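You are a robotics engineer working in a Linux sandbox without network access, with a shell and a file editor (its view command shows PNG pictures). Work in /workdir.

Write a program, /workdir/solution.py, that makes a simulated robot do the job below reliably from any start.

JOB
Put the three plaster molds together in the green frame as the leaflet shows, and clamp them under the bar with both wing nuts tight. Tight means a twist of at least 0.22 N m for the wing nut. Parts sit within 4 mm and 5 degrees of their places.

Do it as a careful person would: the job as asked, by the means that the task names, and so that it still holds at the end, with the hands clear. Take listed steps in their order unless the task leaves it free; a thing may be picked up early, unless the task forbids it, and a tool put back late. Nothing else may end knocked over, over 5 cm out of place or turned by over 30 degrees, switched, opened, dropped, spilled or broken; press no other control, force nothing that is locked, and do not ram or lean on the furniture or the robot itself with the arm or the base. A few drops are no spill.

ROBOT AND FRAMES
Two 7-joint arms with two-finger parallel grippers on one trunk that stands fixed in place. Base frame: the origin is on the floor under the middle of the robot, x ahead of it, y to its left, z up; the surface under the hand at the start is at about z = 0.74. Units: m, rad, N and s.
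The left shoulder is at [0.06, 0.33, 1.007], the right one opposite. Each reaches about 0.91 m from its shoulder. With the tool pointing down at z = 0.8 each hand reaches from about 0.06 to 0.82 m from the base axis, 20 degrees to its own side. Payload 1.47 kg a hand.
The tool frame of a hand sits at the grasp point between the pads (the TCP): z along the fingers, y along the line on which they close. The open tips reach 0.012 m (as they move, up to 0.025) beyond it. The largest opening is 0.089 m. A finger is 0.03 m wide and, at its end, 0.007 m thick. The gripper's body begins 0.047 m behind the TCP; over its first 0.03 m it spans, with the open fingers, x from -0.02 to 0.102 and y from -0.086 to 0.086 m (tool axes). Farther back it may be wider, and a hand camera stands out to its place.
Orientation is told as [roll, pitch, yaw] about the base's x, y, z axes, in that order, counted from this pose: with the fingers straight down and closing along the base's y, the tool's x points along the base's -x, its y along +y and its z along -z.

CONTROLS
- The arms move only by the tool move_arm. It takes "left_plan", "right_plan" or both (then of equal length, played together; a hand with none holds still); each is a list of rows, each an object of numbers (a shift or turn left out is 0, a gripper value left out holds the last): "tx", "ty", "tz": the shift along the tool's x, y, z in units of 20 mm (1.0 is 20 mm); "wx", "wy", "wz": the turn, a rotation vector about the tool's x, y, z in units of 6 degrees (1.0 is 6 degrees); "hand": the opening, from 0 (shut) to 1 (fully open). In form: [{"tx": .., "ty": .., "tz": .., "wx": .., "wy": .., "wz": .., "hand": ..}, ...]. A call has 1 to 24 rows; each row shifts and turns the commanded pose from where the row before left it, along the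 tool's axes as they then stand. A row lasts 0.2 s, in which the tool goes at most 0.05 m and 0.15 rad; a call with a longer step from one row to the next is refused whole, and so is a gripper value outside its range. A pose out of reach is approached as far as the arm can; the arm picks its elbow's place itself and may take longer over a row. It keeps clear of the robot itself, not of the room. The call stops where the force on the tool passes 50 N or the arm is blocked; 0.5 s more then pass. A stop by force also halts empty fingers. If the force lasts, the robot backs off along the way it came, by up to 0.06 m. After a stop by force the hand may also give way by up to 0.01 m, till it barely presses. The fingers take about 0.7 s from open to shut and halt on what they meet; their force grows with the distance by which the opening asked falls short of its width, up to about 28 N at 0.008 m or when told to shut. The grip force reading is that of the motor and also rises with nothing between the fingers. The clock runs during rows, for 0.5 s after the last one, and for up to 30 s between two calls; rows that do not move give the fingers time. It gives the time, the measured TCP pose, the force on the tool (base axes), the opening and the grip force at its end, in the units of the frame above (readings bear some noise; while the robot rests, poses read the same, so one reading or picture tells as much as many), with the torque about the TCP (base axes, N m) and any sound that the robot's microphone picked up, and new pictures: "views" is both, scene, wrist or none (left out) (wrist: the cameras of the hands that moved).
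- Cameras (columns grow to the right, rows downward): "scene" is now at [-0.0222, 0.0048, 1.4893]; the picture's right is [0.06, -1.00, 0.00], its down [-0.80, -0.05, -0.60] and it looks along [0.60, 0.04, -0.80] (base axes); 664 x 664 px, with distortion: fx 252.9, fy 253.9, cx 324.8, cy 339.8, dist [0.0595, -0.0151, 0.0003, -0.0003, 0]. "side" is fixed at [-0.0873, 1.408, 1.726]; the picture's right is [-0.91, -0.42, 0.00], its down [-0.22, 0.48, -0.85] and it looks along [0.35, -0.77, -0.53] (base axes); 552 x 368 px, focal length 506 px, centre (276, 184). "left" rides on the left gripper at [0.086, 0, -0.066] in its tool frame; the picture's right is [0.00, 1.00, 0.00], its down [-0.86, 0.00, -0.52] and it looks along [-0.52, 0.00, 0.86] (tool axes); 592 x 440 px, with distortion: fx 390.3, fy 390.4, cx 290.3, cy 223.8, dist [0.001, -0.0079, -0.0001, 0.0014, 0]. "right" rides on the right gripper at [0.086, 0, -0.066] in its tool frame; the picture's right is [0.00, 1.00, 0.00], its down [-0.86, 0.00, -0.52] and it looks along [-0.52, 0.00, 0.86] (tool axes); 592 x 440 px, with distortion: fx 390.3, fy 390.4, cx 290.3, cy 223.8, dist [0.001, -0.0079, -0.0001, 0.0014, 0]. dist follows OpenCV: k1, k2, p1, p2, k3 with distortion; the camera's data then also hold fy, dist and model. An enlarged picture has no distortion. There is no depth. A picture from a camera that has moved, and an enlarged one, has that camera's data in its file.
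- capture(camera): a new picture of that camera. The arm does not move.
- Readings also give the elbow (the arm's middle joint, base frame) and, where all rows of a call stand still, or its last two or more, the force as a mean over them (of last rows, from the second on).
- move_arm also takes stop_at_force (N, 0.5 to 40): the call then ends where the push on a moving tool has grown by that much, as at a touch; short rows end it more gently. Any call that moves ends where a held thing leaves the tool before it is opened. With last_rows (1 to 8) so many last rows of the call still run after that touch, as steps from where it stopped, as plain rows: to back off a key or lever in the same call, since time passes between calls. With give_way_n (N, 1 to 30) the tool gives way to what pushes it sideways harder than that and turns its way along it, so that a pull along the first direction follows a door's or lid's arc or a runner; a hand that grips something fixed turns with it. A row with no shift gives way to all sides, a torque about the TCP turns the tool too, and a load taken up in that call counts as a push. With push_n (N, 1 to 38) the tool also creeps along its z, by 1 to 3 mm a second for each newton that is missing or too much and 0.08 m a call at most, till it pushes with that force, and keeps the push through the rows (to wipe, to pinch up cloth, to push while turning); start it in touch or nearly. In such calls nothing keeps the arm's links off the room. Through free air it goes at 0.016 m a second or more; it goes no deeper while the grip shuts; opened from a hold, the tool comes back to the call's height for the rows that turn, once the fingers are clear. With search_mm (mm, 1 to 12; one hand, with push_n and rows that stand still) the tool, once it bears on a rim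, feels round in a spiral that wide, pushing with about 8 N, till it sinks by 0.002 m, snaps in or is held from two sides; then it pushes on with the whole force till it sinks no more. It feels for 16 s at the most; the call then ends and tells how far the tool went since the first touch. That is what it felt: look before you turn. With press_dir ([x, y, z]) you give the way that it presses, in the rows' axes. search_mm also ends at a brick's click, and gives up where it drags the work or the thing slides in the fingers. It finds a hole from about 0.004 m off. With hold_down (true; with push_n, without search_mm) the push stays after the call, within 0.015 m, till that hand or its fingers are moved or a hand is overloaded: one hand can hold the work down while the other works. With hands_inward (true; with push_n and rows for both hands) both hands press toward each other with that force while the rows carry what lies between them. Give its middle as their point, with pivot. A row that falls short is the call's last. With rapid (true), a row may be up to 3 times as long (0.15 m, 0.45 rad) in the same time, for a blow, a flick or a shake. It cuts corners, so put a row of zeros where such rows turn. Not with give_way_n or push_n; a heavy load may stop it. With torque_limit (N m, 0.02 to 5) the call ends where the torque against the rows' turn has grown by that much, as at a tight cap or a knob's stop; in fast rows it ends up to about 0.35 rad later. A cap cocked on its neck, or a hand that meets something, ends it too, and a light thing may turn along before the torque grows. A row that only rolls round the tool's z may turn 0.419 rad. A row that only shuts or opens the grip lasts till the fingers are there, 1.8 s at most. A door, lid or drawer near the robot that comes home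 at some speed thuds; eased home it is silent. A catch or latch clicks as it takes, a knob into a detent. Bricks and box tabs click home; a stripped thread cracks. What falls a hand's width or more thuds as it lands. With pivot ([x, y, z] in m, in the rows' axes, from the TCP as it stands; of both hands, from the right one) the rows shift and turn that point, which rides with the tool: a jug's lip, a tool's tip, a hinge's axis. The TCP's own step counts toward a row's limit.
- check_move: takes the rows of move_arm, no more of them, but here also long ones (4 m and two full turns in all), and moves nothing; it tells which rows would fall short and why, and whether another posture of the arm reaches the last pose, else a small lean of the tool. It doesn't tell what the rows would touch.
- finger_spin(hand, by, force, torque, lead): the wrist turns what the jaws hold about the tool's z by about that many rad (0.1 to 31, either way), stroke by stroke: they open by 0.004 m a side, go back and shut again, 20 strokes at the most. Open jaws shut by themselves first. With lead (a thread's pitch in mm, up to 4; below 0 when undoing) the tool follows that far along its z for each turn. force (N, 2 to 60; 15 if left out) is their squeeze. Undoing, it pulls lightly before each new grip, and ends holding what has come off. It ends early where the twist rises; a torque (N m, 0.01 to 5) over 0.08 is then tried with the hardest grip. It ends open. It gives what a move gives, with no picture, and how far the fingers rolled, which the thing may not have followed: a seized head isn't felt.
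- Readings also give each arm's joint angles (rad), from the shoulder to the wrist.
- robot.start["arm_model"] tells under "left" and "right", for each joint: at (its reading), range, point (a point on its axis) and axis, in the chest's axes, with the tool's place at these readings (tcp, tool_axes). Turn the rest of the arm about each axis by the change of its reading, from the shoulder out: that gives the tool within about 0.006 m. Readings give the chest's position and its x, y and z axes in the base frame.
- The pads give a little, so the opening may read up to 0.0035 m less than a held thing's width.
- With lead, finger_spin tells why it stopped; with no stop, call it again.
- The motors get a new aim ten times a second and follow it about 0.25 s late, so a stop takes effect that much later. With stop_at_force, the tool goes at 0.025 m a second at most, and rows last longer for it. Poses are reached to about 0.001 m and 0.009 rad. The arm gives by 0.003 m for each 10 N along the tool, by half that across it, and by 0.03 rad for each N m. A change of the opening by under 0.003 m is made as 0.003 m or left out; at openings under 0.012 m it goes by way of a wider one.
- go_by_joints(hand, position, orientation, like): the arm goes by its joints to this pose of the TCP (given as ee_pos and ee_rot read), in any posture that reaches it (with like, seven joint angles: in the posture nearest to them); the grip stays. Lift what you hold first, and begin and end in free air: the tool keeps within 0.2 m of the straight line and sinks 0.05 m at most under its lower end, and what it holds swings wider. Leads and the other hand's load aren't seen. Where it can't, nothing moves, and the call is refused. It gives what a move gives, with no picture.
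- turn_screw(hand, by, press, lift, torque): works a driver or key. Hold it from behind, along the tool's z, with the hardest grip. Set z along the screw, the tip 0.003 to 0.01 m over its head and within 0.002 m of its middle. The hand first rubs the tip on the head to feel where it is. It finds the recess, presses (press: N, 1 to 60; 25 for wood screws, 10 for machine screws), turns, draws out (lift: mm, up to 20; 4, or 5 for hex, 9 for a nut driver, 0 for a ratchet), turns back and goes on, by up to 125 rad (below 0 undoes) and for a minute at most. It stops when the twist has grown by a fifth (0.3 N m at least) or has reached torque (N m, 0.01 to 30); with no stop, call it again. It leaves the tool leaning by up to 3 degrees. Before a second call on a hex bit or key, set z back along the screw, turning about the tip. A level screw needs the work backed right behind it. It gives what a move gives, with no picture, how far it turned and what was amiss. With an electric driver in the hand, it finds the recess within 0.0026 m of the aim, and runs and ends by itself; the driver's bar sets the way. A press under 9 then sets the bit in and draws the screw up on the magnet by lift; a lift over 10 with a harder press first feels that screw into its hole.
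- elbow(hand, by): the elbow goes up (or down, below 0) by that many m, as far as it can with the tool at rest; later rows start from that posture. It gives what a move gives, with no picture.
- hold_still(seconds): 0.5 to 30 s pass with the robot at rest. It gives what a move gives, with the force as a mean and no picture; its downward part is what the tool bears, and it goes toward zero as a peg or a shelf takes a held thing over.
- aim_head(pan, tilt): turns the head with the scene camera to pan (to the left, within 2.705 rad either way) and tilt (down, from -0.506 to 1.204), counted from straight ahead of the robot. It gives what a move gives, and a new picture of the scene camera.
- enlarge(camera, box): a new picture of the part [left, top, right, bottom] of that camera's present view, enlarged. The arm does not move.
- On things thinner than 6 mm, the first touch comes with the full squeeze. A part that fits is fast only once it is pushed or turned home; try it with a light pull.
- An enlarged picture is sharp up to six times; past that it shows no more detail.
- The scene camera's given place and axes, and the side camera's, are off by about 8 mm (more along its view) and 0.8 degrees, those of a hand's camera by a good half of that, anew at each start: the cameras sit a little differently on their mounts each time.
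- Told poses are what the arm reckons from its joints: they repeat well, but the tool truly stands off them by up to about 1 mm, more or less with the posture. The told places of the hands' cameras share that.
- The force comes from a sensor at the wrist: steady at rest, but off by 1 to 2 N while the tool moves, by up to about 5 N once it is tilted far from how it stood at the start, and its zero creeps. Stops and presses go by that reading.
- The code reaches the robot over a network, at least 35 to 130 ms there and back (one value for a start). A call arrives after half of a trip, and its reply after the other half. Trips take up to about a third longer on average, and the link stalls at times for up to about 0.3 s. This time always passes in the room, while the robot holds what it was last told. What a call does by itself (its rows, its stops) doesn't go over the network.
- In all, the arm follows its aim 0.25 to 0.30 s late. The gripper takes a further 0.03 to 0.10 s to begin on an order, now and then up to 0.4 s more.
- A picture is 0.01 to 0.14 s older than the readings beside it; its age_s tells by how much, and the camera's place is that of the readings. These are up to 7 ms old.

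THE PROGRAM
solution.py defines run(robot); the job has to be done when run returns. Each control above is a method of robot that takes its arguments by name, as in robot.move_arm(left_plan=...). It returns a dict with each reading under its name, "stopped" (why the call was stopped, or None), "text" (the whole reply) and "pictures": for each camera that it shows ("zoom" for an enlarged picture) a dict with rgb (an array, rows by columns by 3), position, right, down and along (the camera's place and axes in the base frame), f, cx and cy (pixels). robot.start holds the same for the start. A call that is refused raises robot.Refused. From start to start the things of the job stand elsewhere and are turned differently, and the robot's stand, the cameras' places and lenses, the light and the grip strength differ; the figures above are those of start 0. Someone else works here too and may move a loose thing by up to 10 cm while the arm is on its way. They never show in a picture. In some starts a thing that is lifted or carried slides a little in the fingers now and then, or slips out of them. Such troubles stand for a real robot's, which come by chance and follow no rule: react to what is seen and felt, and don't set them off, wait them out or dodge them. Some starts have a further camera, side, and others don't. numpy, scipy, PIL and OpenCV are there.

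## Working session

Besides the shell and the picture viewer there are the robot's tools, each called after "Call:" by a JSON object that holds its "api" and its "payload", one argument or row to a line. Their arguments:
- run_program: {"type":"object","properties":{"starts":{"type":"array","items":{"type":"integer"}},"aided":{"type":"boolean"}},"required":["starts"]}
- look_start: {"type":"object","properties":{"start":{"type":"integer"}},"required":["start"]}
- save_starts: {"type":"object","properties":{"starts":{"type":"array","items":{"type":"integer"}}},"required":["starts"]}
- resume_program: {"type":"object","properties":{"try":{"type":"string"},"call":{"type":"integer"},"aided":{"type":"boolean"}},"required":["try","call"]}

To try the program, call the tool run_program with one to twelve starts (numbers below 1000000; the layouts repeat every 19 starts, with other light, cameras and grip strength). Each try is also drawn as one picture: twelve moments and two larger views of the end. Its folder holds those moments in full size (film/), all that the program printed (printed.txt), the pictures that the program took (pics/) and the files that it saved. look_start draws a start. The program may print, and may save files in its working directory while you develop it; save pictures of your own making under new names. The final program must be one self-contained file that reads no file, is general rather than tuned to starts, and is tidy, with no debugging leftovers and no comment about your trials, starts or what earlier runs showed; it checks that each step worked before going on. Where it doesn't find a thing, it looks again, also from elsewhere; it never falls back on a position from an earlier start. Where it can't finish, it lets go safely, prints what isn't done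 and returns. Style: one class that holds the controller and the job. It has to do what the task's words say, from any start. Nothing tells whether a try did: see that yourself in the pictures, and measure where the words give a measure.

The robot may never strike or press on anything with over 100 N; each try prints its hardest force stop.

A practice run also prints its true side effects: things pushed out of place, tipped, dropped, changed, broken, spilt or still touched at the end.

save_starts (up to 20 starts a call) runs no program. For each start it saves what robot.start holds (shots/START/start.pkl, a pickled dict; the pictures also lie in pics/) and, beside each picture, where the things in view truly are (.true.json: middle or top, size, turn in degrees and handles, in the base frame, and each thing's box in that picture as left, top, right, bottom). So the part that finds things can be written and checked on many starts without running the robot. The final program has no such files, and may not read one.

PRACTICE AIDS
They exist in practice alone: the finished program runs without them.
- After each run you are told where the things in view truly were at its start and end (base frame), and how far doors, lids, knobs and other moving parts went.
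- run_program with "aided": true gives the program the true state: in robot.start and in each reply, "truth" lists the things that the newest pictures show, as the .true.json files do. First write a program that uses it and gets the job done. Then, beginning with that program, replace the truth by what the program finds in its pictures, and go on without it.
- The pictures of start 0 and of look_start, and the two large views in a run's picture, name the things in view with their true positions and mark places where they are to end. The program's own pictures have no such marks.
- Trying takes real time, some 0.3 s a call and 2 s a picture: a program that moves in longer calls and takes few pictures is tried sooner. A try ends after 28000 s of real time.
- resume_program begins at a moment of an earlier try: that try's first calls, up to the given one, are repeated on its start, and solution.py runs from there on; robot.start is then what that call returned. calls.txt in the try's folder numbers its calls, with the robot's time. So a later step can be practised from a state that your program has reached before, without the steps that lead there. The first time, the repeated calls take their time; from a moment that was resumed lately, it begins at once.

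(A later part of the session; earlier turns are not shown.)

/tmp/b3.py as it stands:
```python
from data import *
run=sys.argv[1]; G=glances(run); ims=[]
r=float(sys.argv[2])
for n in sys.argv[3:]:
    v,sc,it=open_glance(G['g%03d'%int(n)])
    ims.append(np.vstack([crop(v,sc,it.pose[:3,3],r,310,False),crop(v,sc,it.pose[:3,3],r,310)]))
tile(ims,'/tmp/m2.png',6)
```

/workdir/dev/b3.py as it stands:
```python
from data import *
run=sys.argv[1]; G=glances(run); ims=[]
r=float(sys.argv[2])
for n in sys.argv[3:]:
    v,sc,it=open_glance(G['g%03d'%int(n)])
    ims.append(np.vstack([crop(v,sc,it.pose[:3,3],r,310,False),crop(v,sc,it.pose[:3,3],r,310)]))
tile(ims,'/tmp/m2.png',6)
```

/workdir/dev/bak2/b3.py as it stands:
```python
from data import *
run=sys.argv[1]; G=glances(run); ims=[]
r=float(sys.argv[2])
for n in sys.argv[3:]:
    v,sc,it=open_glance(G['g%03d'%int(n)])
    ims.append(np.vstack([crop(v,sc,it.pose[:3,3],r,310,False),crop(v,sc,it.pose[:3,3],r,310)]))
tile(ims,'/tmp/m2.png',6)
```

```bash
cd /workdir/dev; cat vis.py
```

```text
from geo import *
from parts import *
# ---------------------------------------------------------------- pictures

GAMMA = 2.2
SWELL = 0.5 * MM  # bright parts seem a little large, and so a little high
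MAP = np.stack(np.meshgrid(np.arange(0.12, 0.95, 0.003), np.arange(-0.75, 0.75, 0.003), 0.0), -1)[:, :, 0]


def finger_tip(width):
    """How far the finger tips reach beyond the TCP at an opening."""
    return np.sqrt(0.055 ** 2 - (width / 2 - 0.00894) ** 2) - 0.03004


def fingers_shape(width):
    """The fingers in the tool's frame, a little larger than life."""
    inner, tip = width / 2 / MM - 1, finger_tip(width) / MM + 1.5
    solids = [block(-16.5, 16.5, s * inner, s * (inner + 10), tip - 43, tip) for s in (-1, 1)]
    solids += [np.r_[rect(-11, 11, s * inner, s * (inner + 15), tip - 10),
                     rect(-11, 11, s * inner, s * (inner + 22), tip - 60)] for s in (-1, 1)]
    return shape(solids, [])


def tints_of(image):
    """Maps (0 to 255) of the things' colours, judged against the wood of board and table."""
    light = np.log(image + 4)
    red, yellow, lit = light[..., 0] - light[..., 1], light[..., 1] - light[..., 2], light[..., 1]
    wood = (red > 0.05) & (red < 0.4) & (yellow > 0.12) & (lit > 3.7)
    usual = [np.median(m[wood]) for m in (red, yellow, lit)] if wood.mean() > 0.05 else (0.22, 0.26, 4.6)
    red, yellow, lit = red - usual[0], yellow - usual[1], lit - usual[2]
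    cool = np.clip((-0.06 - yellow) / 0.08, 0, 1) * (lit > -0.6)
    pink = np.clip((red - 0.45 * yellow - 0.04) / 0.06, 0, 1)
    white = np.clip((-0.02 - yellow) / 0.04, 0, 1) * np.clip((lit - 0.1) / 0.2, 0, 1)
    maps = {"green": (red < -0.27) & (yellow > -0.35), "pink": cool * pink,
            "pale": np.maximum(cool, white) * (1 - pink) * (red > -0.3),
            "yellow": (yellow > 0.1) & (lit > 0.1) & (red < 0.25), "orange": (red > 0.3) & (yellow > 0.1)}
    return {name: (255 * m).astype(np.uint8) for name, m in maps.items()}


def make_view(picture, hand=None, tool=None, width=0.0):
    """A picture without distortion, with its camera's told pose."""
    rgb, f = picture["rgb"], picture["f"]
    lens = np.array([[f, 0, picture["cx"]], [0, f, picture["cy"]], [0, 0, 1]])
    if picture.get("dist") is not None:
        true = lens * [[1, 1, 1], [1, picture["fy"] / f, 1], [1, 1, 1]]
        rgb = cv2.undistort(np.ascontiguousarray(rgb), true, np.array(picture["dist"]), None, lens)
    axes = Rotation.from_matrix(np.c_[picture["right"], picture["down"], picture["along"]])
    told = pose(axes.as_matrix(), picture["position"])
    fingers = [Record(body=fingers_shape(width), pose=tool)] if hand else []
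    image = cv2.GaussianBlur(rgb.astype(np.float32) ** GAMMA, (0, 0), 0.8) ** (1 / GAMMA)
    return Record(image=image, tints=tints_of(image), f=f, centre=lens[:2, 2] - 0.5, hand=hand,
                  size=np.array(rgb.shape[1::-1]), told=told, pose=told, fingers=fingers)


def reduced(view, by):
    """The view with so many times fewer pixels each way."""
    image = cv2.resize(view.image, None, fx=1 / by, fy=1 / by, interpolation=cv2.INTER_AREA)
    return Record(**dict(vars(view), image=image, f=view.f / by, centre=(view.centre + 0.5) / by - 0.5,
                         size=view.size // by))


def project(view, points):
    """Pixels of points (base frame), and whether they are within the picture."""
    local = (points - view.pose[:3, 3]) @ view.pose[:3, :3]
    pixels = view.f * local[..., :2] / np.maximum(local[..., 2:], 0.01) + view.centre
    within = (pixels > 4) & (pixels < view.size - 5)
    return pixels, (local[..., 2] > 0.01) & within[..., 0] & within[..., 1]


def in_sight(view, points, blockers):
    """Which points are in the picture and hidden neither by the fingers nor by the blockers."""
    seen, eye = project(view, points)[1], view.pose[:3, 3]
    blockers = view.fingers + [item for item in blockers if item.kind != "board"]
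    middles = np.array([item.pose[:3, 3] - eye for item in blockers]).reshape(-1, 3)
    misses = (middles ** 2).sum(1)[:, None] - (middles @ unit(points - eye).T) ** 2
    for item, miss in zip(blockers, misses):
        near = seen & (miss < item.body.radius ** 2)
        if near.any():
            back = inverse(item.pose)
            seen[near] = ~hidden(item.body, moved(back, points[near]), moved(back, eye))
    return seen


def edges_in(view, item, scene):
    """A thing's visible edge points: in the base frame, as pixels, and their normals in the picture."""
    points, tangents = seen_edges(item.body, moved(inverse(item.pose), view.pose[:3, 3]))
    points, tangents = moved(item.pose, points), tangents @ item.pose[:3, :3].T
    keep = in_sight(view, points, but(scene, item))
    keep &= np.abs((tangents * unit(points - view.pose[:3, 3])).sum(1)) < 0.93
    points, tangents = points[keep], tangents[keep]
    pixels = project(view, points)[0]
    run = unit(project(view, points + 0.1 * MM * tangents)[0] - pixels)
    return points, pixels, np.c_[-run[:, 1], run[:, 0]]


def sample(image, pixels):
    pixels = pixels.astype(np.float32)
    return cv2.remap(image, pixels[..., 0], pixels[..., 1], cv2.INTER_LINEAR, borderMode=cv2.BORDER_REPLICATE)


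def edge_offsets(view, pixels, normals, reach):
    """For each point, how far along its normal the picture's likeliest edge lies, and its trust (0 to 1).
    With a long reach, the points first vote on a shift that they share."""
    steps = np.arange(-reach - 2, reach + 3)
    line = pixels[:, None] + steps[:, None] * normals[:, None]
    run = normals[:, None, ::-1] * (1, -1)
    profile = sum(sample(view.image, line + k * run) for k in (-1.5, 0, 1.5)) / 3
    contrast = np.linalg.norm(profile[:, 3:-1] - profile[:, 1:-3], axis=2) / 2
    light = profile ** GAMMA
    slope = np.linalg.norm(light[:, 2:] - light[:, :-2], axis=2)
    before, here, after = slope[:, :-2], slope[:, 1:-1], slope[:, 2:]
    offset = steps[2:-2] + 0.5 * (before - after) / np.minimum(before - 2 * here + after, -1e-6)
    trust = np.where((here > before) & (here >= after) & (contrast > 2.0), np.minimum(contrast / 8, 1), 0.0)
    each, shared = np.arange(len(pixels)), 0.0
    if reach > 7:
        shifts = np.array([(u, v) for u in steps for v in steps if np.hypot(u, v) < reach])
        votes = cv2.GaussianBlur(trust * np.sqrt(contrast), (7, 1), 1.3)
        tally = votes[each, np.rint(shifts @ normals.T).astype(int) + reach].sum(1)
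        shared = normals @ shifts[tally.argmax(), :, None]
    trust = trust / (1 + (3.5 * (offset - shared) / min(reach, 7)) ** 2)
    best = each, trust.argmax(1)
    return np.where(trust[best] > 0, offset[best], 0.0), trust[best]


# ---------------------------------------------------------------- fitting

def stiffness(sigmas, axes=np.eye(3)):
    """The weight of a guess whose errors along and about the axes are given in mm and degrees."""
    both = np.kron(np.eye(2), axes)
    return both @ np.diag((np.array(sigmas) * np.repeat([MM, np.pi / 180], 3)) ** -2) @ both.T


FLAT = stiffness([20, 20, 1, 0.1, 0.1, 5])
SLIDING = stiffness([30, 30, 0.01, 0.001, 0.001, 5])
RESTING = stiffness([4, 4, 2, 3, 3, 4])
LEVEL = stiffness([4, 4, 2, 0.001, 0.001, 5])


def adjust(views, loose, scene, reaches, sway=0.0, mounts=None):
    """Moves the loose things, given as (thing, stiffness), until their edges lie on those of the
    pictures. Each camera may sway by about so many mm; given mounts are calibrated too."""
    guesses, sways = [item.pose for item, _ in loose], [np.eye(4)] * len(views)
    hands, bases = list(mounts or ()), [view.pose for view in views]
    size = 6 * (len(loose) + len(views) + len(hands))
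    for reach in reaches:
        normal, pull = np.zeros((size, size)), np.zeros(size)
        for v, view in enumerate(views):
            cameras = [len(loose) + v] + ([len(loose) + len(views) + hands.index(view.hand)] if hands else [])
            for k, (item, _) in enumerate(loose):
                edges = [edges_in(view, part, scene) for part in [item] + item.riders]
                points, pixels, normals = (np.vstack(column) for column in zip(*edges))
                if len(points) < 12:
                    continue
                offset, trust = edge_offsets(view, pixels, normals, reach)
                weight = 0.3 * trust ** 2
                local = moved(inverse(view.pose), points)
                push = view.f / local[:, 2:] * np.c_[normals, -(normals * local[:, :2]).sum(1) / local[:, 2]]
                camera, push = -np.c_[push, np.cross(local, push)], push @ view.pose[:3, :3].T
                jacobian = np.c_[push, np.cross(points - item.pose[:3, 3], push), np.tile(camera, len(cameras))]
                at = np.add.outer(6 * np.array([k] + cameras), np.arange(6)).ravel()
                normal[np.ix_(at, at)] += jacobian.T @ (jacobian * weight[:, None])
                pull[at] += jacobian.T @ (weight * offset)
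        priors = [(offset_of(item.pose, guess), stiff) for (item, stiff), guess in zip(loose, guesses)]
        priors += [(to_twist(s), stiffness(np.repeat([sway, sway / 8], 3) + 1e-4)) for s in sways]
        priors += [(to_twist(mounts[hand]), stiffness(np.repeat([7, 0.6], 3))) for hand in hands]
        for k, (offset, stiff) in enumerate(priors):
            normal[6 * k:6 * k + 6, 6 * k:6 * k + 6] += stiff
            pull[6 * k:6 * k + 6] -= stiff @ offset
        steps = iter(np.linalg.solve(normal, pull).reshape(-1, 6))
        for item, _ in loose:
            set_pose(item, nudged(item.pose, next(steps)))
        sways = [s @ from_twist(next(steps)) for s in sways]
        for hand in hands:
            mounts[hand] = mounts[hand] @ from_twist(next(steps))
        for view, base, s in zip(views, bases, sways):
            view.pose = (view.told @ mounts[view.hand] if hands else base) @ s


def rate(views, item, scene):
    """How well the pictures bear a thing out: the shares of its edges and of its colour that
    they show, and the length of edge (m) that is in sight."""
    hits, colours, tint = [np.zeros(0)], [np.zeros(0)], KINDS[item.kind].tint
    for view in views:
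        points, pixels, normals = edges_in(view, item, scene)
        if len(points) >= 12:
            slack = max(0.8, 0.6 * MM * view.f / np.linalg.norm(item.pose[:3, 3] - view.pose[:3, 3]))
            offset, trust = edge_offsets(view, pixels, normals, min(7, int(3 * slack) + 2))
            hits.append(np.minimum(3 * trust, 1) * np.exp(-0.5 * (offset / slack) ** 2))
            inward = pixels + 3 * unit(pixels.mean(0) - pixels)
            colours.append(sample(view.tints[tint], inward[None])[0] / 255 if tint else np.ones(1))
    hits, colours = np.concatenate(hits), np.concatenate(colours)
    return Record(edges=hits.sum() / (len(hits) + 1), colour=colours.sum() / (len(colours) + 1),
                  length=len(hits) * item.body.step)


def merit(item):
    return (item.rating.edges - 0.3) * item.rating.length


def refined(views, kind, place, scene, stiff=stiffness([10, 10, 6, 8, 8, 8]), reaches=(9, 7, 6, 4, 3, 3)):
    """A thing fitted to the pictures from a rough pose, with its rating."""
    item = thing(kind, place)
    adjust(views, [(item, stiff)], scene, reaches)
    item.rating = rate(views, item, scene)
    return item


def slid(views, place, rise):
    """A pose raised along the line of sight, so that it looks much the same."""
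    sight = sum(unit(place[:3, 3] - view.pose[:3, 3]) * (project(view, place[:3, 3])[1] + 0.01) for view in views)
    return shift(*rise * sight / sight[2]) @ place


def floor_gaps(body, place, scene):
    """How far each level that a thing may lie on, over the board or beside it, is over its bottom."""
    board = scene[1]
    beyond = (np.abs(moved(inverse(board.pose), place[:3, 3])) - board.body.high)[:2].max()
    levels = FLOORS if abs(beyond) < body.radius else FLOORS[:1] if beyond > 0 else FLOORS[1:]
    return levels - lowest(body, place)


def floor_gap(body, place, scene):
    return min(floor_gaps(body, place, scene), key=abs)


def likeliest_rest(views, nut, scene):
    """A nut is too small to show its tilt well: it is tried on each of the rests that it is near."""
    best, least = nut.pose, rate(views, nut, scene).edges - 0.04
    for rest, spin in product(KINDS["nut"].rests, KINDS["nut"].spins):
        way = nut.pose @ inverse(rest @ spin)
        yaw = np.degrees(np.arctan2(way[1, 0] - way[0, 1], way[0, 0] + way[1, 1]))
        place = shift(*nut.pose[:3, 3]) @ turn("z", yaw) @ rest @ spin
        if apart(place, nut.pose)[1] < 40:
            place = slid(views, place, floor_gap(nut.body, place, scene))
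            fit = refined(views, "nut", place, scene, LEVEL, (12, 9, 7, 5, 4, 3))
            if fit.rating.edges > least:
                best, least = fit.pose, fit.rating.edges
    return best


def settle(views, item, scene):
    """Levels a thing that seems nearly level, and sets it on the floor that it is near: heights are
    known better than they are seen."""
    upwards, others = item.pose[2, :3], but(scene, item)
    item.pose = slid(views, item.pose, max(0.0, floor_gaps(item.body, item.pose, scene)[0] - 0.002))
    if item.kind == "nut":
        item.pose = likeliest_rest(views, item, others)
    elif np.abs(item.body.corners @ (upwards - np.rint(upwards))).max() < 1.7 * MM:
        item.pose = item.pose @ pose(Rotation.align_vectors([upwards], [np.rint(upwards)])[0].as_matrix())
        adjust(views, [(item, LEVEL)], others, (7, 5, 4, 3))
    gap = floor_gap(item.body, item.pose, scene)
    if -0.0045 < gap < 0.003:
        item.pose = slid(views, item.pose, gap)


# ---------------------------------------------------------------- searching

def outline_mask(view, items):
    mask = np.zeros(view.size[::-1], np.uint8)
    for item in items:
        for solid in item.body.solids:
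            hull = cv2.convexHull(project(view, moved(item.pose, solid))[0].clip(-2000, 3000).astype(np.int32))
            cv2.fillConvexPoly(mask, hull, 1)
            cv2.polylines(mask, [hull], True, 1, 30 if item.body.radius > 0.3 else 6)
    return mask


def colour_map(views, tint, height, scene):
    """Over MAP at that height: the share of the views that show a colour clear of the scene's things."""
    total = 0.0
    for view in views:
        clear = 1 - outline_mask(view, view.fingers + [item for item in scene if item.kind != "board"])
        layers = cv2.merge([clear * view.tints[tint], 255 * clear])
        pixels, inside = project(view, MAP + height * UP)
        total = total + sample(layers, pixels) * inside[..., None] / 255
    return total[..., 0] / (total[..., 1] + 0.3)


def edge_fields(view, middle, scale, half):
    """Around a pixel, rescaled: for each of 8 directions, how near (0 to 100) an edge runs that way."""
    warp = np.c_[scale * np.eye(2), half - scale * middle]
    image = cv2.GaussianBlur(view.image, (0, 0), 0.6 / scale) if scale < 0.6 else view.image
    patch = cv2.warpAffine(image, warp, (2 * half, 2 * half), borderMode=cv2.BORDER_REPLICATE)
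< truncated lines 284-290 >
... + np.minimum(gaps, 99) ** 2 / 5)).astype(np.uint8)


def search(views, kind, spot, rotations, span, floors, scene):
    """For each rotation the best place of a thing near a spot, by its edges; best first."""
    body = KINDS[kind].body
    grain = 0.3 * MM + body.radius / 65
    steps = np.arange(-span, span + grain, 1.5 * grain)
    shifts = np.stack(np.meshgrid(steps, steps, np.array(floors) - floors[0]), -1).reshape(-1, 3)
    trials = [thing(kind, set_on(body, rotation, *spot[:2], floors[0])) for rotation in rotations]
    scores, centre = np.zeros((len(trials), len(shifts))), trials[0].pose[:3, 3]
    for view in views:
        middle = project(view, centre)[0]
        scale = moved(inverse(view.pose), centre)[2] / view.f / grain
        slides = np.rint(scale * (project(view, centre + shifts)[0] - middle)).astype(int)
        wide, half = np.abs(slides).max(), int(1.4 * body.radius / grain)
        windows = sliding_window_view(edge_fields(view, middle, scale, half + wide), (2 * wide + 1,) * 2, (1, 2))
        for k, trial in enumerate(trials):
            _, pixels, normals = edges_in(view, trial, scene)
            at = np.rint(scale * (pixels - middle) + half).astype(int).clip(0, 2 * half - 1)
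            way = np.rint(np.arctan2(normals[:, 1], normals[:, 0]) * 8 / np.pi).astype(int) % 8
            total = windows[way[::2], at[::2, 1], at[::2, 0]].sum(0, dtype=np.uint16)
            scores[k] += total[slides[:, 1] + wide, slides[:, 0] + wide] / 50 - 0.4 * len(at)
    return [shift(*shifts[scores[k].argmax()]) @ trials[k].pose for k in np.argsort(-scores.max(1), kind="stable")]


def attitudes(kind, stage):
    """The rotations to try: first upright, then on the other faces, then leaning on something."""
    known = KINDS[kind]
    leans = [turn("z", -a) @ turn("x", 16) @ turn("z", a) for a in range(0, 360 // len(known.spins), 45)]
    rests = (known.rests[:known.usual], known.rests[known.usual:],
             [lean @ rest for lean in leans for rest in known.rests[:known.usual]],
             [turn("xy", (a, b)) for a in range(0, 360, 30) for b in (-60, -30, 0, 30, 60)])[stage]
    step = np.degrees(4 * MM / known.body.radius + 0.04) * (1 + (stage > 2))
    return [turn("z", yaw) @ rest for rest in rests
            for yaw in np.arange(0, 360 / len(known.spins) if abs(rest[2, 2]) > 0.999 else 360, step)]


def alike(kind, a, b, distance, degrees):
    """Whether two poses of a thing look the same, within so much."""
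    return any((np.array(apart(a @ spin, b)) < (distance, degrees)).all() for spin in KINDS[kind].spins)


def distinct(kind, places, count, degrees):
    """The first so many of the places that differ in attitude."""
    kept = []
    for place in places:
        if len(kept) < count and not any(alike(kind, place, other, 1.0, degrees) for other in kept):
            kept.append(place)
    return kept


def is_convincing(item, least):
    return item.rating.edges > least and item.rating.colour > 0.35 and item.rating.length > 6 * item.body.radius


def right_way_round(views, item, scene):
    """A half turned end for end has nearly the same edges: the best of its four ways."""
    flips = [turn(axis, 180) for axis in "xyz"] if item.kind == "half" else []
    return max([item] + [refined(views, "half", item.pose @ flip, scene) for flip in flips], key=merit)


def recognise(views, kinds, spot, floor, scene, span=0.03, stages=3):
    """The thing on a floor near a spot that the pictures bear out best, or None if they don't show the spot."""
    views = [view for view in views if in_sight(view, spot[None], scene)[0]]
    views = sorted(views, key=lambda view: np.linalg.norm(project(view, spot)[0] - view.centre + (0, 40)))[:5]
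    floors = floor + np.array([-0.012, -0.006, 0.0])
    found = []
    for stage in range(stages if views else 0):
        for kind in kinds:
            places = search(views[:3], kind, spot, attitudes(kind, stage), span, floors, scene)
            found += [refined(views, kind, place, scene) for place in distinct(kind, places, 3, 25)]
        if max(found, key=merit).rating.edges > 0.68:
            break
    return right_way_round(views, max(found, key=merit), scene) if found else None


def strongest(votes, blur, tried):
    """The place and strength of the strongest patch in a colour map, away from the spots tried."""
    votes = cv2.GaussianBlur(votes, (0, 0), blur / 0.003)
    for spot in tried:
        votes[np.linalg.norm(MAP[..., :2] - spot[:2], axis=2) < 0.035] = 0.0
    at = np.unravel_index(votes.argmax(), votes.shape)
    return MAP[at], votes[at]


def lacking(scene, kinds):
    return [kind for kind in kinds if sum(item.kind == kind for item in scene) < KINDS[kind].count]


def find_parts(views, scene, allowed):
    """Adds to the scene the lacking small parts that the pictures show on the allowed part of MAP:
    first the plain ones, then doubtful ones, then those on other things."""
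    groups = ((("collar",), 0.013, 0.013, 0.35), (("foot", "half"), 0.023, 0.013, 0.35), (("nut",), 0.008, 0.008, 0.15))
    over_frame = (np.abs(moved(inverse(scene[0].pose), MAP)[..., :2]) < (0.18, 0.07)).all(2)
    passes = [(0.62, False, BOARD, allowed), (0.48, False, BOARD, allowed), (0.55, True, BOARD, allowed)]
    passes += [(0.58, True, floor, allowed & over_frame) for floor in FLOORS[3:]]
    for (least, on_others, floor, area), (kinds, height, blur, faint) in product(passes, groups):
        tried, tint = [], KINDS[kinds[0]].tint
        while lacking(scene, kinds) and len(tried) < (4 if floor == BOARD else 2):
            known = [item for item in scene if not on_others or KINDS[item.kind].tint == tint]
            spot, strength = strongest(colour_map(views, tint, floor + height, known) * area, blur, tried)
            if strength < faint:
                break
            item = recognise(views, lacking(scene, kinds), spot + (floor + height) * UP, floor, scene)
            if item and is_convincing(item, least) and is_vacant(item, scene):
                settle(views, item, scene)
                scene.append(item)
            else:
                tried.append(spot)


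def is_vacant(item, scene):
    """Whether no known thing lies where a new one is thought to be."""
    core = moved(item.pose, 0.6 * item.body.corners)
    return not any(apart(item.pose, other.pose)[0] < 0.015
                   or (clearance(other.body, moved(inverse(other.pose), core)) < 0).mean() > 0.2
                   for other in scene if other.kind != "board")


def find_large(views, kind, spot, yaws, span, scene, floor=BOARD):
    """A large thing that stands upright near a spot, turned by one of the yaws."""
    views = [view for view in views if in_sight(view, spot[None], [])[0]]
    views.sort(key=lambda view: np.linalg.norm(project(view, spot)[0] - view.centre))
    rotations = [turn("z", yaw) for yaw in yaws]
    for part in (1, 0.4, 0.2):
        place = search(views[:4], kind, spot, rotations, part * span, [floor], scene)[0]
        spot = place[:3, 3]
    return thing(kind, place)


def patch_of(views, tint, scene):
    """The cells of MAP in the strongest large patch of a colour; None if there is none."""
    votes = colour_map(views, tint, 0.765, scene)
    spot, strength = strongest(votes, 0.03, [])
    patches = cv2.connectedComponents((cv2.GaussianBlur(votes, (0, 0), 3) > 0.35).astype(np.uint8))[1]
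    near = (np.linalg.norm(MAP - spot, axis=2) < 0.03) & (patches > 0)
    return MAP[patches == np.bincount(patches[near]).argmax()] if strength > 0.2 and near.any() else None


def find_by_colour(views, kind, scene):
    """The frame or the bar, from the patch of its colour; None if there is none."""
    cells = patch_of(views, KINDS[kind].tint, scene)
    if cells is None:
        return None
    axis = np.linalg.svd(cells - cells.mean(0), full_matrices=False)[2][0]
    yaw = np.degrees(np.arctan2(axis[1], axis[0])) % 180 - 180
    return find_large(views, kind, cells.mean(0) + 0.765 * UP, yaw + np.arange(-8, 9, 2), 0.06, scene)


def find_setting(views, overview, mounts):
    """Calibrates the hands' cameras, and gives frame, board, leaflet and bar; nothing without the frame."""
    frame = find_by_colour(views, "frame", [])
    if frame is None:
        return []
    yaws = heading(frame.pose) + np.arange(-30, 31, 2)
    leaflet = find_large([overview], "leaflet", moved(frame.pose, np.array([0, 0.19, 0])), yaws, 0.12, [], TABLE)
    bar = find_by_colour(views, "bar", [frame, leaflet])
    scene = [frame, leaflet] + [bar] * (bar is not None)
    adjust(views, [(item, FLAT) for item in but(scene, leaflet)], scene, (20, 16, 12, 10, 7, 5, 4), 0.5, mounts)
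    boards = [find_large(some, "board", frame.pose[:3, 3], yaws[10:-10], 0.15, scene, TABLE)
              for some in ([overview], views)]
    for item in boards + [leaflet]:
        adjust(views, [(item, SLIDING)], scene, (24, 24, 16, 16, 10, 7, 5))
    return [frame, max(boards, key=lambda board: rate(views, board, scene).edges)] + scene[1:]


def find_rag(views):
    """The orange rag as an obstacle, in a list that is empty if there is none."""
    cells = patch_of(views, "orange", [])
    if cells is None:
        return []
    middle = cells.mean(0)
    solid = np.r_[cells - middle, 0.7 * (cells - middle) + 0.08 * UP] / MM
    return [Record(body=shape([solid[ConvexHull(solid).vertices]], []), pose=shift(*middle + TABLE * UP))]


def on_table(board):
    """The part of MAP that isn't beyond the table's front edge, which the board lies close to."""
    return moved(inverse(board.pose), MAP)[..., 1] > -0.2


def follow_thing(view, item, scene, stiff, nudges=()):
    """The best fit of a thing to a close view, from its pose and, if need be, from the nudged ones."""
    fits, others = [], but(scene, item)
    for guess in [item.pose] + [nudge @ item.pose for nudge in nudges]:
        rough = thing(item.kind, guess)
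        adjust([reduced(view, 3)], [(rough, stiff)], others, (12, 9, 6, 4))
        fits += [refined([view], item.kind, place, others, stiff, (10, 8, 6, 5, 4, 3)) for place in (guess, rough.pose)]
        if max(fits, key=merit).rating.edges > 0.65:
            break
    return max(fits, key=merit)


def follow_held(view, item, scene, tool, width, play):
    """The fit of a thing in the fingers, where it may slide and swing, and wobble by some degrees.
    A change in height is trusted only if it is clear; a nut is too small to show one."""
    tips = tool @ shift(z=finger_tip(width) - 0.008)
    slips = [tips @ slip @ inverse(tips) for slip in (shift(z=0.008), turn("y", 14), turn("y", -14))]
    fit = follow_thing(view, item, scene, stiffness([5, 1, 5, play, 8, play], tool[:3, :3]), slips)
    rise = fit.pose[2, 3] - item.pose[2, 3] - SWELL
    fit.dz = rise + SWELL  #DBG
    doubt = 1.0 if item.kind == "nut" else np.exp(-(rise / (1.6 * MM)) ** 2)
    fit.pose = slid([view], fit.pose, -SWELL - doubt * rise)
    return fit


def tippings(item):
    """The ways in which a block may have tipped, with one side on a rim."""
    base = item.pose @ shift(z=item.body.low[2])
    return [base @ shift(z=0.002) @ turn(axis, angle) @ inverse(base) for axis in "xy" for angle in (-7, 7)]


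def follow_resting(view, item, scene):
    """The fit of a thing at rest; a nut may have tipped over."""
    others = but(scene, item)
    fit = follow_thing(view, item, scene, RESTING, tippings(item) if item.kind != "nut" else ())
    if item.kind == "nut":
        fit = refined([view], "nut", likeliest_rest([view], fit, others), others, LEVEL, (3,))
        floor = lowest(item.body, item.pose) + floor_gap(item.body, item.pose, scene)
        if fit.rating.edges < 0.68:
            other = recognise([view], ["nut"], item.pose[:3, 3], max(floor, BOARD), others, 0.02)
            better = other and is_convincing(other, fit.rating.edges + 0.04) and is_vacant(other, others)
            fit = other if better else fit
    z = fit.pose[2, 3]  #DBG
    settle([view], fit, others)
    fit.dz = z - fit.pose[2, 3]  #DBG
    return fit


def fit_askew(views, nut, scene):
    """The fit of a nut to close views from several sides, whichever way it leans."""
    turns = [from_twist(np.r_[0, 0, 0, np.radians(angles)]) for angles in product(range(-45, 46, 15), repeat=3)
             if np.linalg.norm(angles) < 50]
    floors, others = lowest(nut.body, nut.pose) + np.arange(-8, 9) * MM, but(scene, nut)
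    found = search(views, "nut", nut.pose[:3, 3], [way @ pose(nut.pose[:3, :3]) for way in turns], 0.008, floors, others)
    fits = [thing("nut", place) for place in distinct("nut", found, 8, 18)]
    for fit in fits:
        swayed = [Record(**vars(view)) for view in views]
        adjust(swayed, [(fit, stiffness([5, 5, 5, 12, 12, 12]))], others, (9, 7, 6, 5, 4, 3, 3), 0.5)
        fit.rating = rate(swayed, fit, others)
    return max(fits, key=merit)


def follow_level(view, nut, scene):
    """The fit of a nut whose height and tilt are known."""
    fit = follow_thing(view, nut, scene, LEVEL)
    fit.dz = fit.pose[2, 3] - nut.pose[2, 3]  #DBG
    fit.pose = slid([view], fit.pose, nut.pose[2, 3] - fit.pose[2, 3])
    return fit


def follow_neighbour(view, item, scene):
    """Fits a resting thing anew if the view shows it well; gives whether it may still be there."""
    if rate([view], item, scene).length < 6 * item.body.radius:
        return True
    fit = refined([view], item.kind, item.pose, but(scene, item), stiffness([2, 2, 2, 1.5, 1.5, 3]))
    if fit.rating.edges < 0.55 and item.slot is not None:
        LOG("  neighbour first", show(fit))  #DBG
        fit = max(fit, follow_thing(view, item, scene, RESTING, tippings(item)), key=merit)
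    if fit.rating.edges > 0.55:
        item.pose = fit.pose
        settle([view], item, scene)
    if fit.rating.edges < 0.45: LOG("  neighbour", show(fit))  #DBG
    return fit.rating.edges > 0.33


def frame_share(views, frame, scene):
    """The share of the edges of the frame and its riders that the views bear out; 1 if they hardly show them."""
    ratings = [rate(views, item, scene) for item in [frame] + frame.riders]
    length = sum(rating.length for rating in ratings)
    return sum(rating.edges * rating.length for rating in ratings) / length if length > 0.5 else 1.0


def follow_frame(views, frame, scene):
    """Fits the frame and its riders anew, far only if that is clearly better; gives their share."""
    if frame_share(views, frame, scene) < 1:
        adjust(views, [(frame, stiffness([1, 1, 0.01, 0.001, 0.001, 0.25]))], scene, (5, 4, 3))
    near, share = frame.pose, frame_share(views, frame, scene)
    if share < 0.65:
        adjust(views, [(frame, stiffness([3, 3, 0.01, 0.001, 0.001, 0.5]))], scene, (12, 9, 7, 5, 4, 3))
        if frame_share(views, frame, scene) < max(share + 0.08, 0.45):
            set_pose(frame, near)
    LOG("  frame", round(share, 2), round(frame_share(views, frame, scene), 2), show(frame))  #DBG
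    return frame_share(views, frame, scene)
```

```bash
cd /workdir/dev; cat /tmp/k2.py; ./py b3.py /workdir/runs/028_start67 0.05 56 57 58; cat parts.py
```

```text
from data import *
from plan import *
def state(run):
    s=int(run.split('start')[1])%19
    st=pickle.load(open('/workdir/shots/%d/start.pkl'%s,'rb'))
    chest = pose(np.array(st["chest axes"]).T, st["chest position"])
    chains={h:arm_chain(st['arm_model'][h],chest) for h in SIDE}
    L=[l for l in open('/workdir/runs/%s/log.txt'%run) if l.startswith('STATE')][0]
    mounts,sc=eval(L[6:]); return chains,{h:np.array(m) for h,m in mounts.items()},[thing(k,np.array(p)) for k,p in sc]
def last_views(run,mounts,n=12):
    fs=sorted([f for f in glob.glob('/workdir/runs/%s/pics/*.png'%run) if 'scene' not in f],key=lambda f:int(f.split('/')[-1].split('_')[0]))[-n:]
    vs=[load(f) for f in fs]
    for v in vs: v.pose=v.told@mounts[v.hand]
    return vs
from geo import *
# ---------------------------------------------------------------- the things

TABLE, BOARD = 0.740, 0.752
FLOORS = BOARD + np.array([-12, 0, 10, 27, 89, 113, 131]) * MM
POCKETS, STUDS = (-88, 0, 88), (-150, 150)


def frame_shape():
    low, high = plate(334.6, 110.4, 0.8), plate(334.8, 110.8, 10)
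    solids, lines = [np.r_[low - (0, 0, 0.8), high]], cage(low, high)
    for x in POCKETS:
        for s in (-1, 1):
            solids.append(block(x + 27.5 * s, x + 30.5 * s, -46.5, 46.5, 0, 15))
            solids.append(block(x - 30.5, x + 30.5, 43.25 * s, 46.5 * s, 0, 15))
        lines += [closed(plate(*size, z, x)) for size in ((55, 86.5), (61, 93)) for z in (10, 15)]
    solids += [np.r_[ring(4, 0, x, 8), ring(4, 139, x, 8)] for x in STUDS]
    lines += [closed(ring(3, 139, x, 8)) for x in STUDS]
    return shape(solids, lines, [(x, 4, 20, 4, 137) for x in STUDS], 4)


def bar_shape():
    low, high = plate(336, 44, -9), plate(336, 44, 9)
    holes = [ring(13.5, 9, x) for x in POCKETS] + [ring(5, 9, x, 12) for x in STUDS]
    return shape([np.r_[low, high]], cage(low, high) + [closed(hole) for hole in holes], step=4)


def dished(height, side):
    """Solids and edges of a mold block with the tenons' recess in its top (1) or bottom (-1)."""
    z = side * height / 2
    back, face = plate(52, 84, -z), plate(52, 84, z)
    rim, floor = plate(41, 73, z), plate(38, 70, z - 5 * side)
    walls = [np.vstack([loop[[i - 1, i]] for loop in (back, face, rim, floor)]) for i in range(4)]
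    return walls + [np.r_[back, plate(52, 84, z - 5 * side)]], cage(back, face) + cage(rim, floor)


def foot_shape():
    return shape(*dished(22, 1))


def collar_shape():
    solids, lines = dished(24, -1)
    return shape(solids, lines + [closed(ring(13, 12)), closed(ring(8, -7))])


def half_shape():
    """A mold half: the cavity faces -y, its neck is up, the ridge is at +x."""
    cavity = [(10, -33), (14.5, -24), (16, -15), (15.6, -5), (7, 19.6), (8, 33)]
    outline = np.array([[-20, -21], [-26, -21], [-26, 21], [26, 21], [26, -21], [23.8, -21],
                        [21.5, -23.3], [20, -21]], float)
    ends = [np.c_[outline, np.full(len(outline), z)] for z in (-28, 28)]
    solids = [block(-26, 26, -5, 21, -28, 28)]
    lines = ends + [np.array([ends[0][i], ends[1][i]]) for i in (1, 2, 3, 4, 6)]
    for s, bore in ((-1, cavity[0][0]), (1, cavity[-1][0])):
        root, tip = rect(-20, 20, -21, 15, 28 * s), rect(-18.5, 18.5, -21, 13.5, 33 * s)
        mouth = ring(bore, 33 * s, 0, 16)[:9] - (0, 21, 0)
        lines += [root[[1, 2, 3, 0]], np.r_[mouth[:1], tip[[1, 2, 3, 0]], mouth[::-1]]]
        lines += [np.array(pair) for pair in zip(root, tip)]
        lines.append(np.array([[s * r, -21, z] for r, z in cavity]))
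        solids.append(block(16 * s, 26 * s, -21, 21, -28, 28))
        solids.append(np.r_[rect(-20, 20, bore - 21, 15, 27 * s), rect(-18.5, 18.5, bore - 21, 13.5, 33 * s)])
        solids += [np.r_[rect(e * bore, e * 20, -21, 15, 28 * s), rect(e * bore, e * 18.5, -21, 13.5, 33 * s)]
                   for e in (-1, 1)]
    return shape(solids, lines)


def nut_shape():
    """A wing nut; its origin is 12 mm over its base."""
    wing = [(8.7, -9.3), (14.9, -7.8), (23, 2.4), (21.8, 10.8), (14, 11.1), (7.3, 0.2)]
    solids = [np.r_[ring(9.5, -12, 0, 12), ring(8.1, 0.2, 0, 12)]]
    lines = [closed(ring(r, z, 0, 14)) for r, z in ((9.5, -12), (8.1, 0.2), (4.85, 0.2), (4.85, -12))]
    for s in (-1, 1):
        faces = [np.array([[s * x, y, z] for x, z in wing]) for y in (-1.65, 1.65)]
        solids.append(np.vstack(faces))
        lines += faces
    return shape(solids, lines, [(0, 9.5, -12, 8.1, 0.2)], 1.5)


def board_shape():
    """The board, and the table's front edge before it."""
    low, high = plate(780, 330, -12), plate(780, 330, 0)
    return shape([np.r_[low, high]], cage(low, high) + [rect(-390, 390, -205, 0, -12)[:2]], step=8)


def leaflet_shape():
    """The leaflet leans back (+y) on its wedge."""
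    face = np.array([[-213, 0, 0], [213, 0, 0], [213, 160, 256], [-213, 160, 256]], float)
    wedge = np.r_[rect(-205, 205, 2, 190, 0), [[-205, 95, 150], [205, 95, 150]]]
    return shape([np.r_[face, face + (0, 2, -1)], wedge], [closed(face)], step=8)


def kind_of(body, tint, count, rests=((0, 0),), usual=1, twin=True):
    """A kind of thing. Its rests are turns about its x and y, the usual ones first; a twin looks
    the same half a turn on."""
    return Record(body=body, tint=tint, count=count, rests=[turn("xy", rest) for rest in rests], usual=usual,
                  spins=[turn("z", a) for a in ((0, 180) if twin else (0,))])


ON_ANY_FACE = ((0, 0), (180, 0), (90, 0), (0, 90), (-90, 0), (0, -90))
KINDS = {"frame": kind_of(frame_shape(), "green", 1),
         "board": kind_of(board_shape(), None, 1),
         "leaflet": kind_of(leaflet_shape(), "pale", 1, twin=False),
         "bar": kind_of(bar_shape(), "yellow", 1),
         "foot": kind_of(foot_shape(), "pale", 3, ON_ANY_FACE[:4]),
         "half": kind_of(half_shape(), "pale", 6, ON_ANY_FACE, twin=False),
         "collar": kind_of(collar_shape(), "pink", 3, ON_ANY_FACE[:4]),
         "nut": kind_of(nut_shape(), "pale", 2, ((0, 0), (119, 0), (97.5, 11.5), (97.5, -11.5), (180, 0)), 4)}


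def thing(kind, place):
    """A thing of the scene, with the slot that it fills, the riders that sit fast on it, and the pose
    that a close study last gave."""
    return Record(kind=kind, body=KINDS[kind].body, pose=place, slot=None, riders=[], studied=None)


def set_pose(item, place):
    for rider in item.riders:
        rider.pose = place @ inverse(item.pose) @ rider.pose
    item.pose = place


def but(items, *left_out):
    return [item for item in items if not any(item is other for other in left_out)]


def lowest(body, place):
    return moved(place, body.corners)[:, 2].min()


def set_on(body, rotation, x, y, z):
    """The pose of a body, so turned, that stands at (x, y) on a surface of height z."""
    return shift(x, y, z - lowest(body, rotation)) @ rotation


def slots(kind, xs, y, z, yaw=0):
    return kind, [shift(x * MM, y * MM, z * MM) @ turn("z", yaw) for x in xs]


STEPS = {"feet": slots("foot", POCKETS, 0, 21),
         "far halves": slots("half", POCKETS, 21, 60),
         "near halves": slots("half", POCKETS, -21, 60, 180),
         "collars": slots("collar", POCKETS, 0, 101),
         "bar": slots("bar", (0,), 0, 122),
         "wing nuts": slots("nut", STUDS, 0, 150)}
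```

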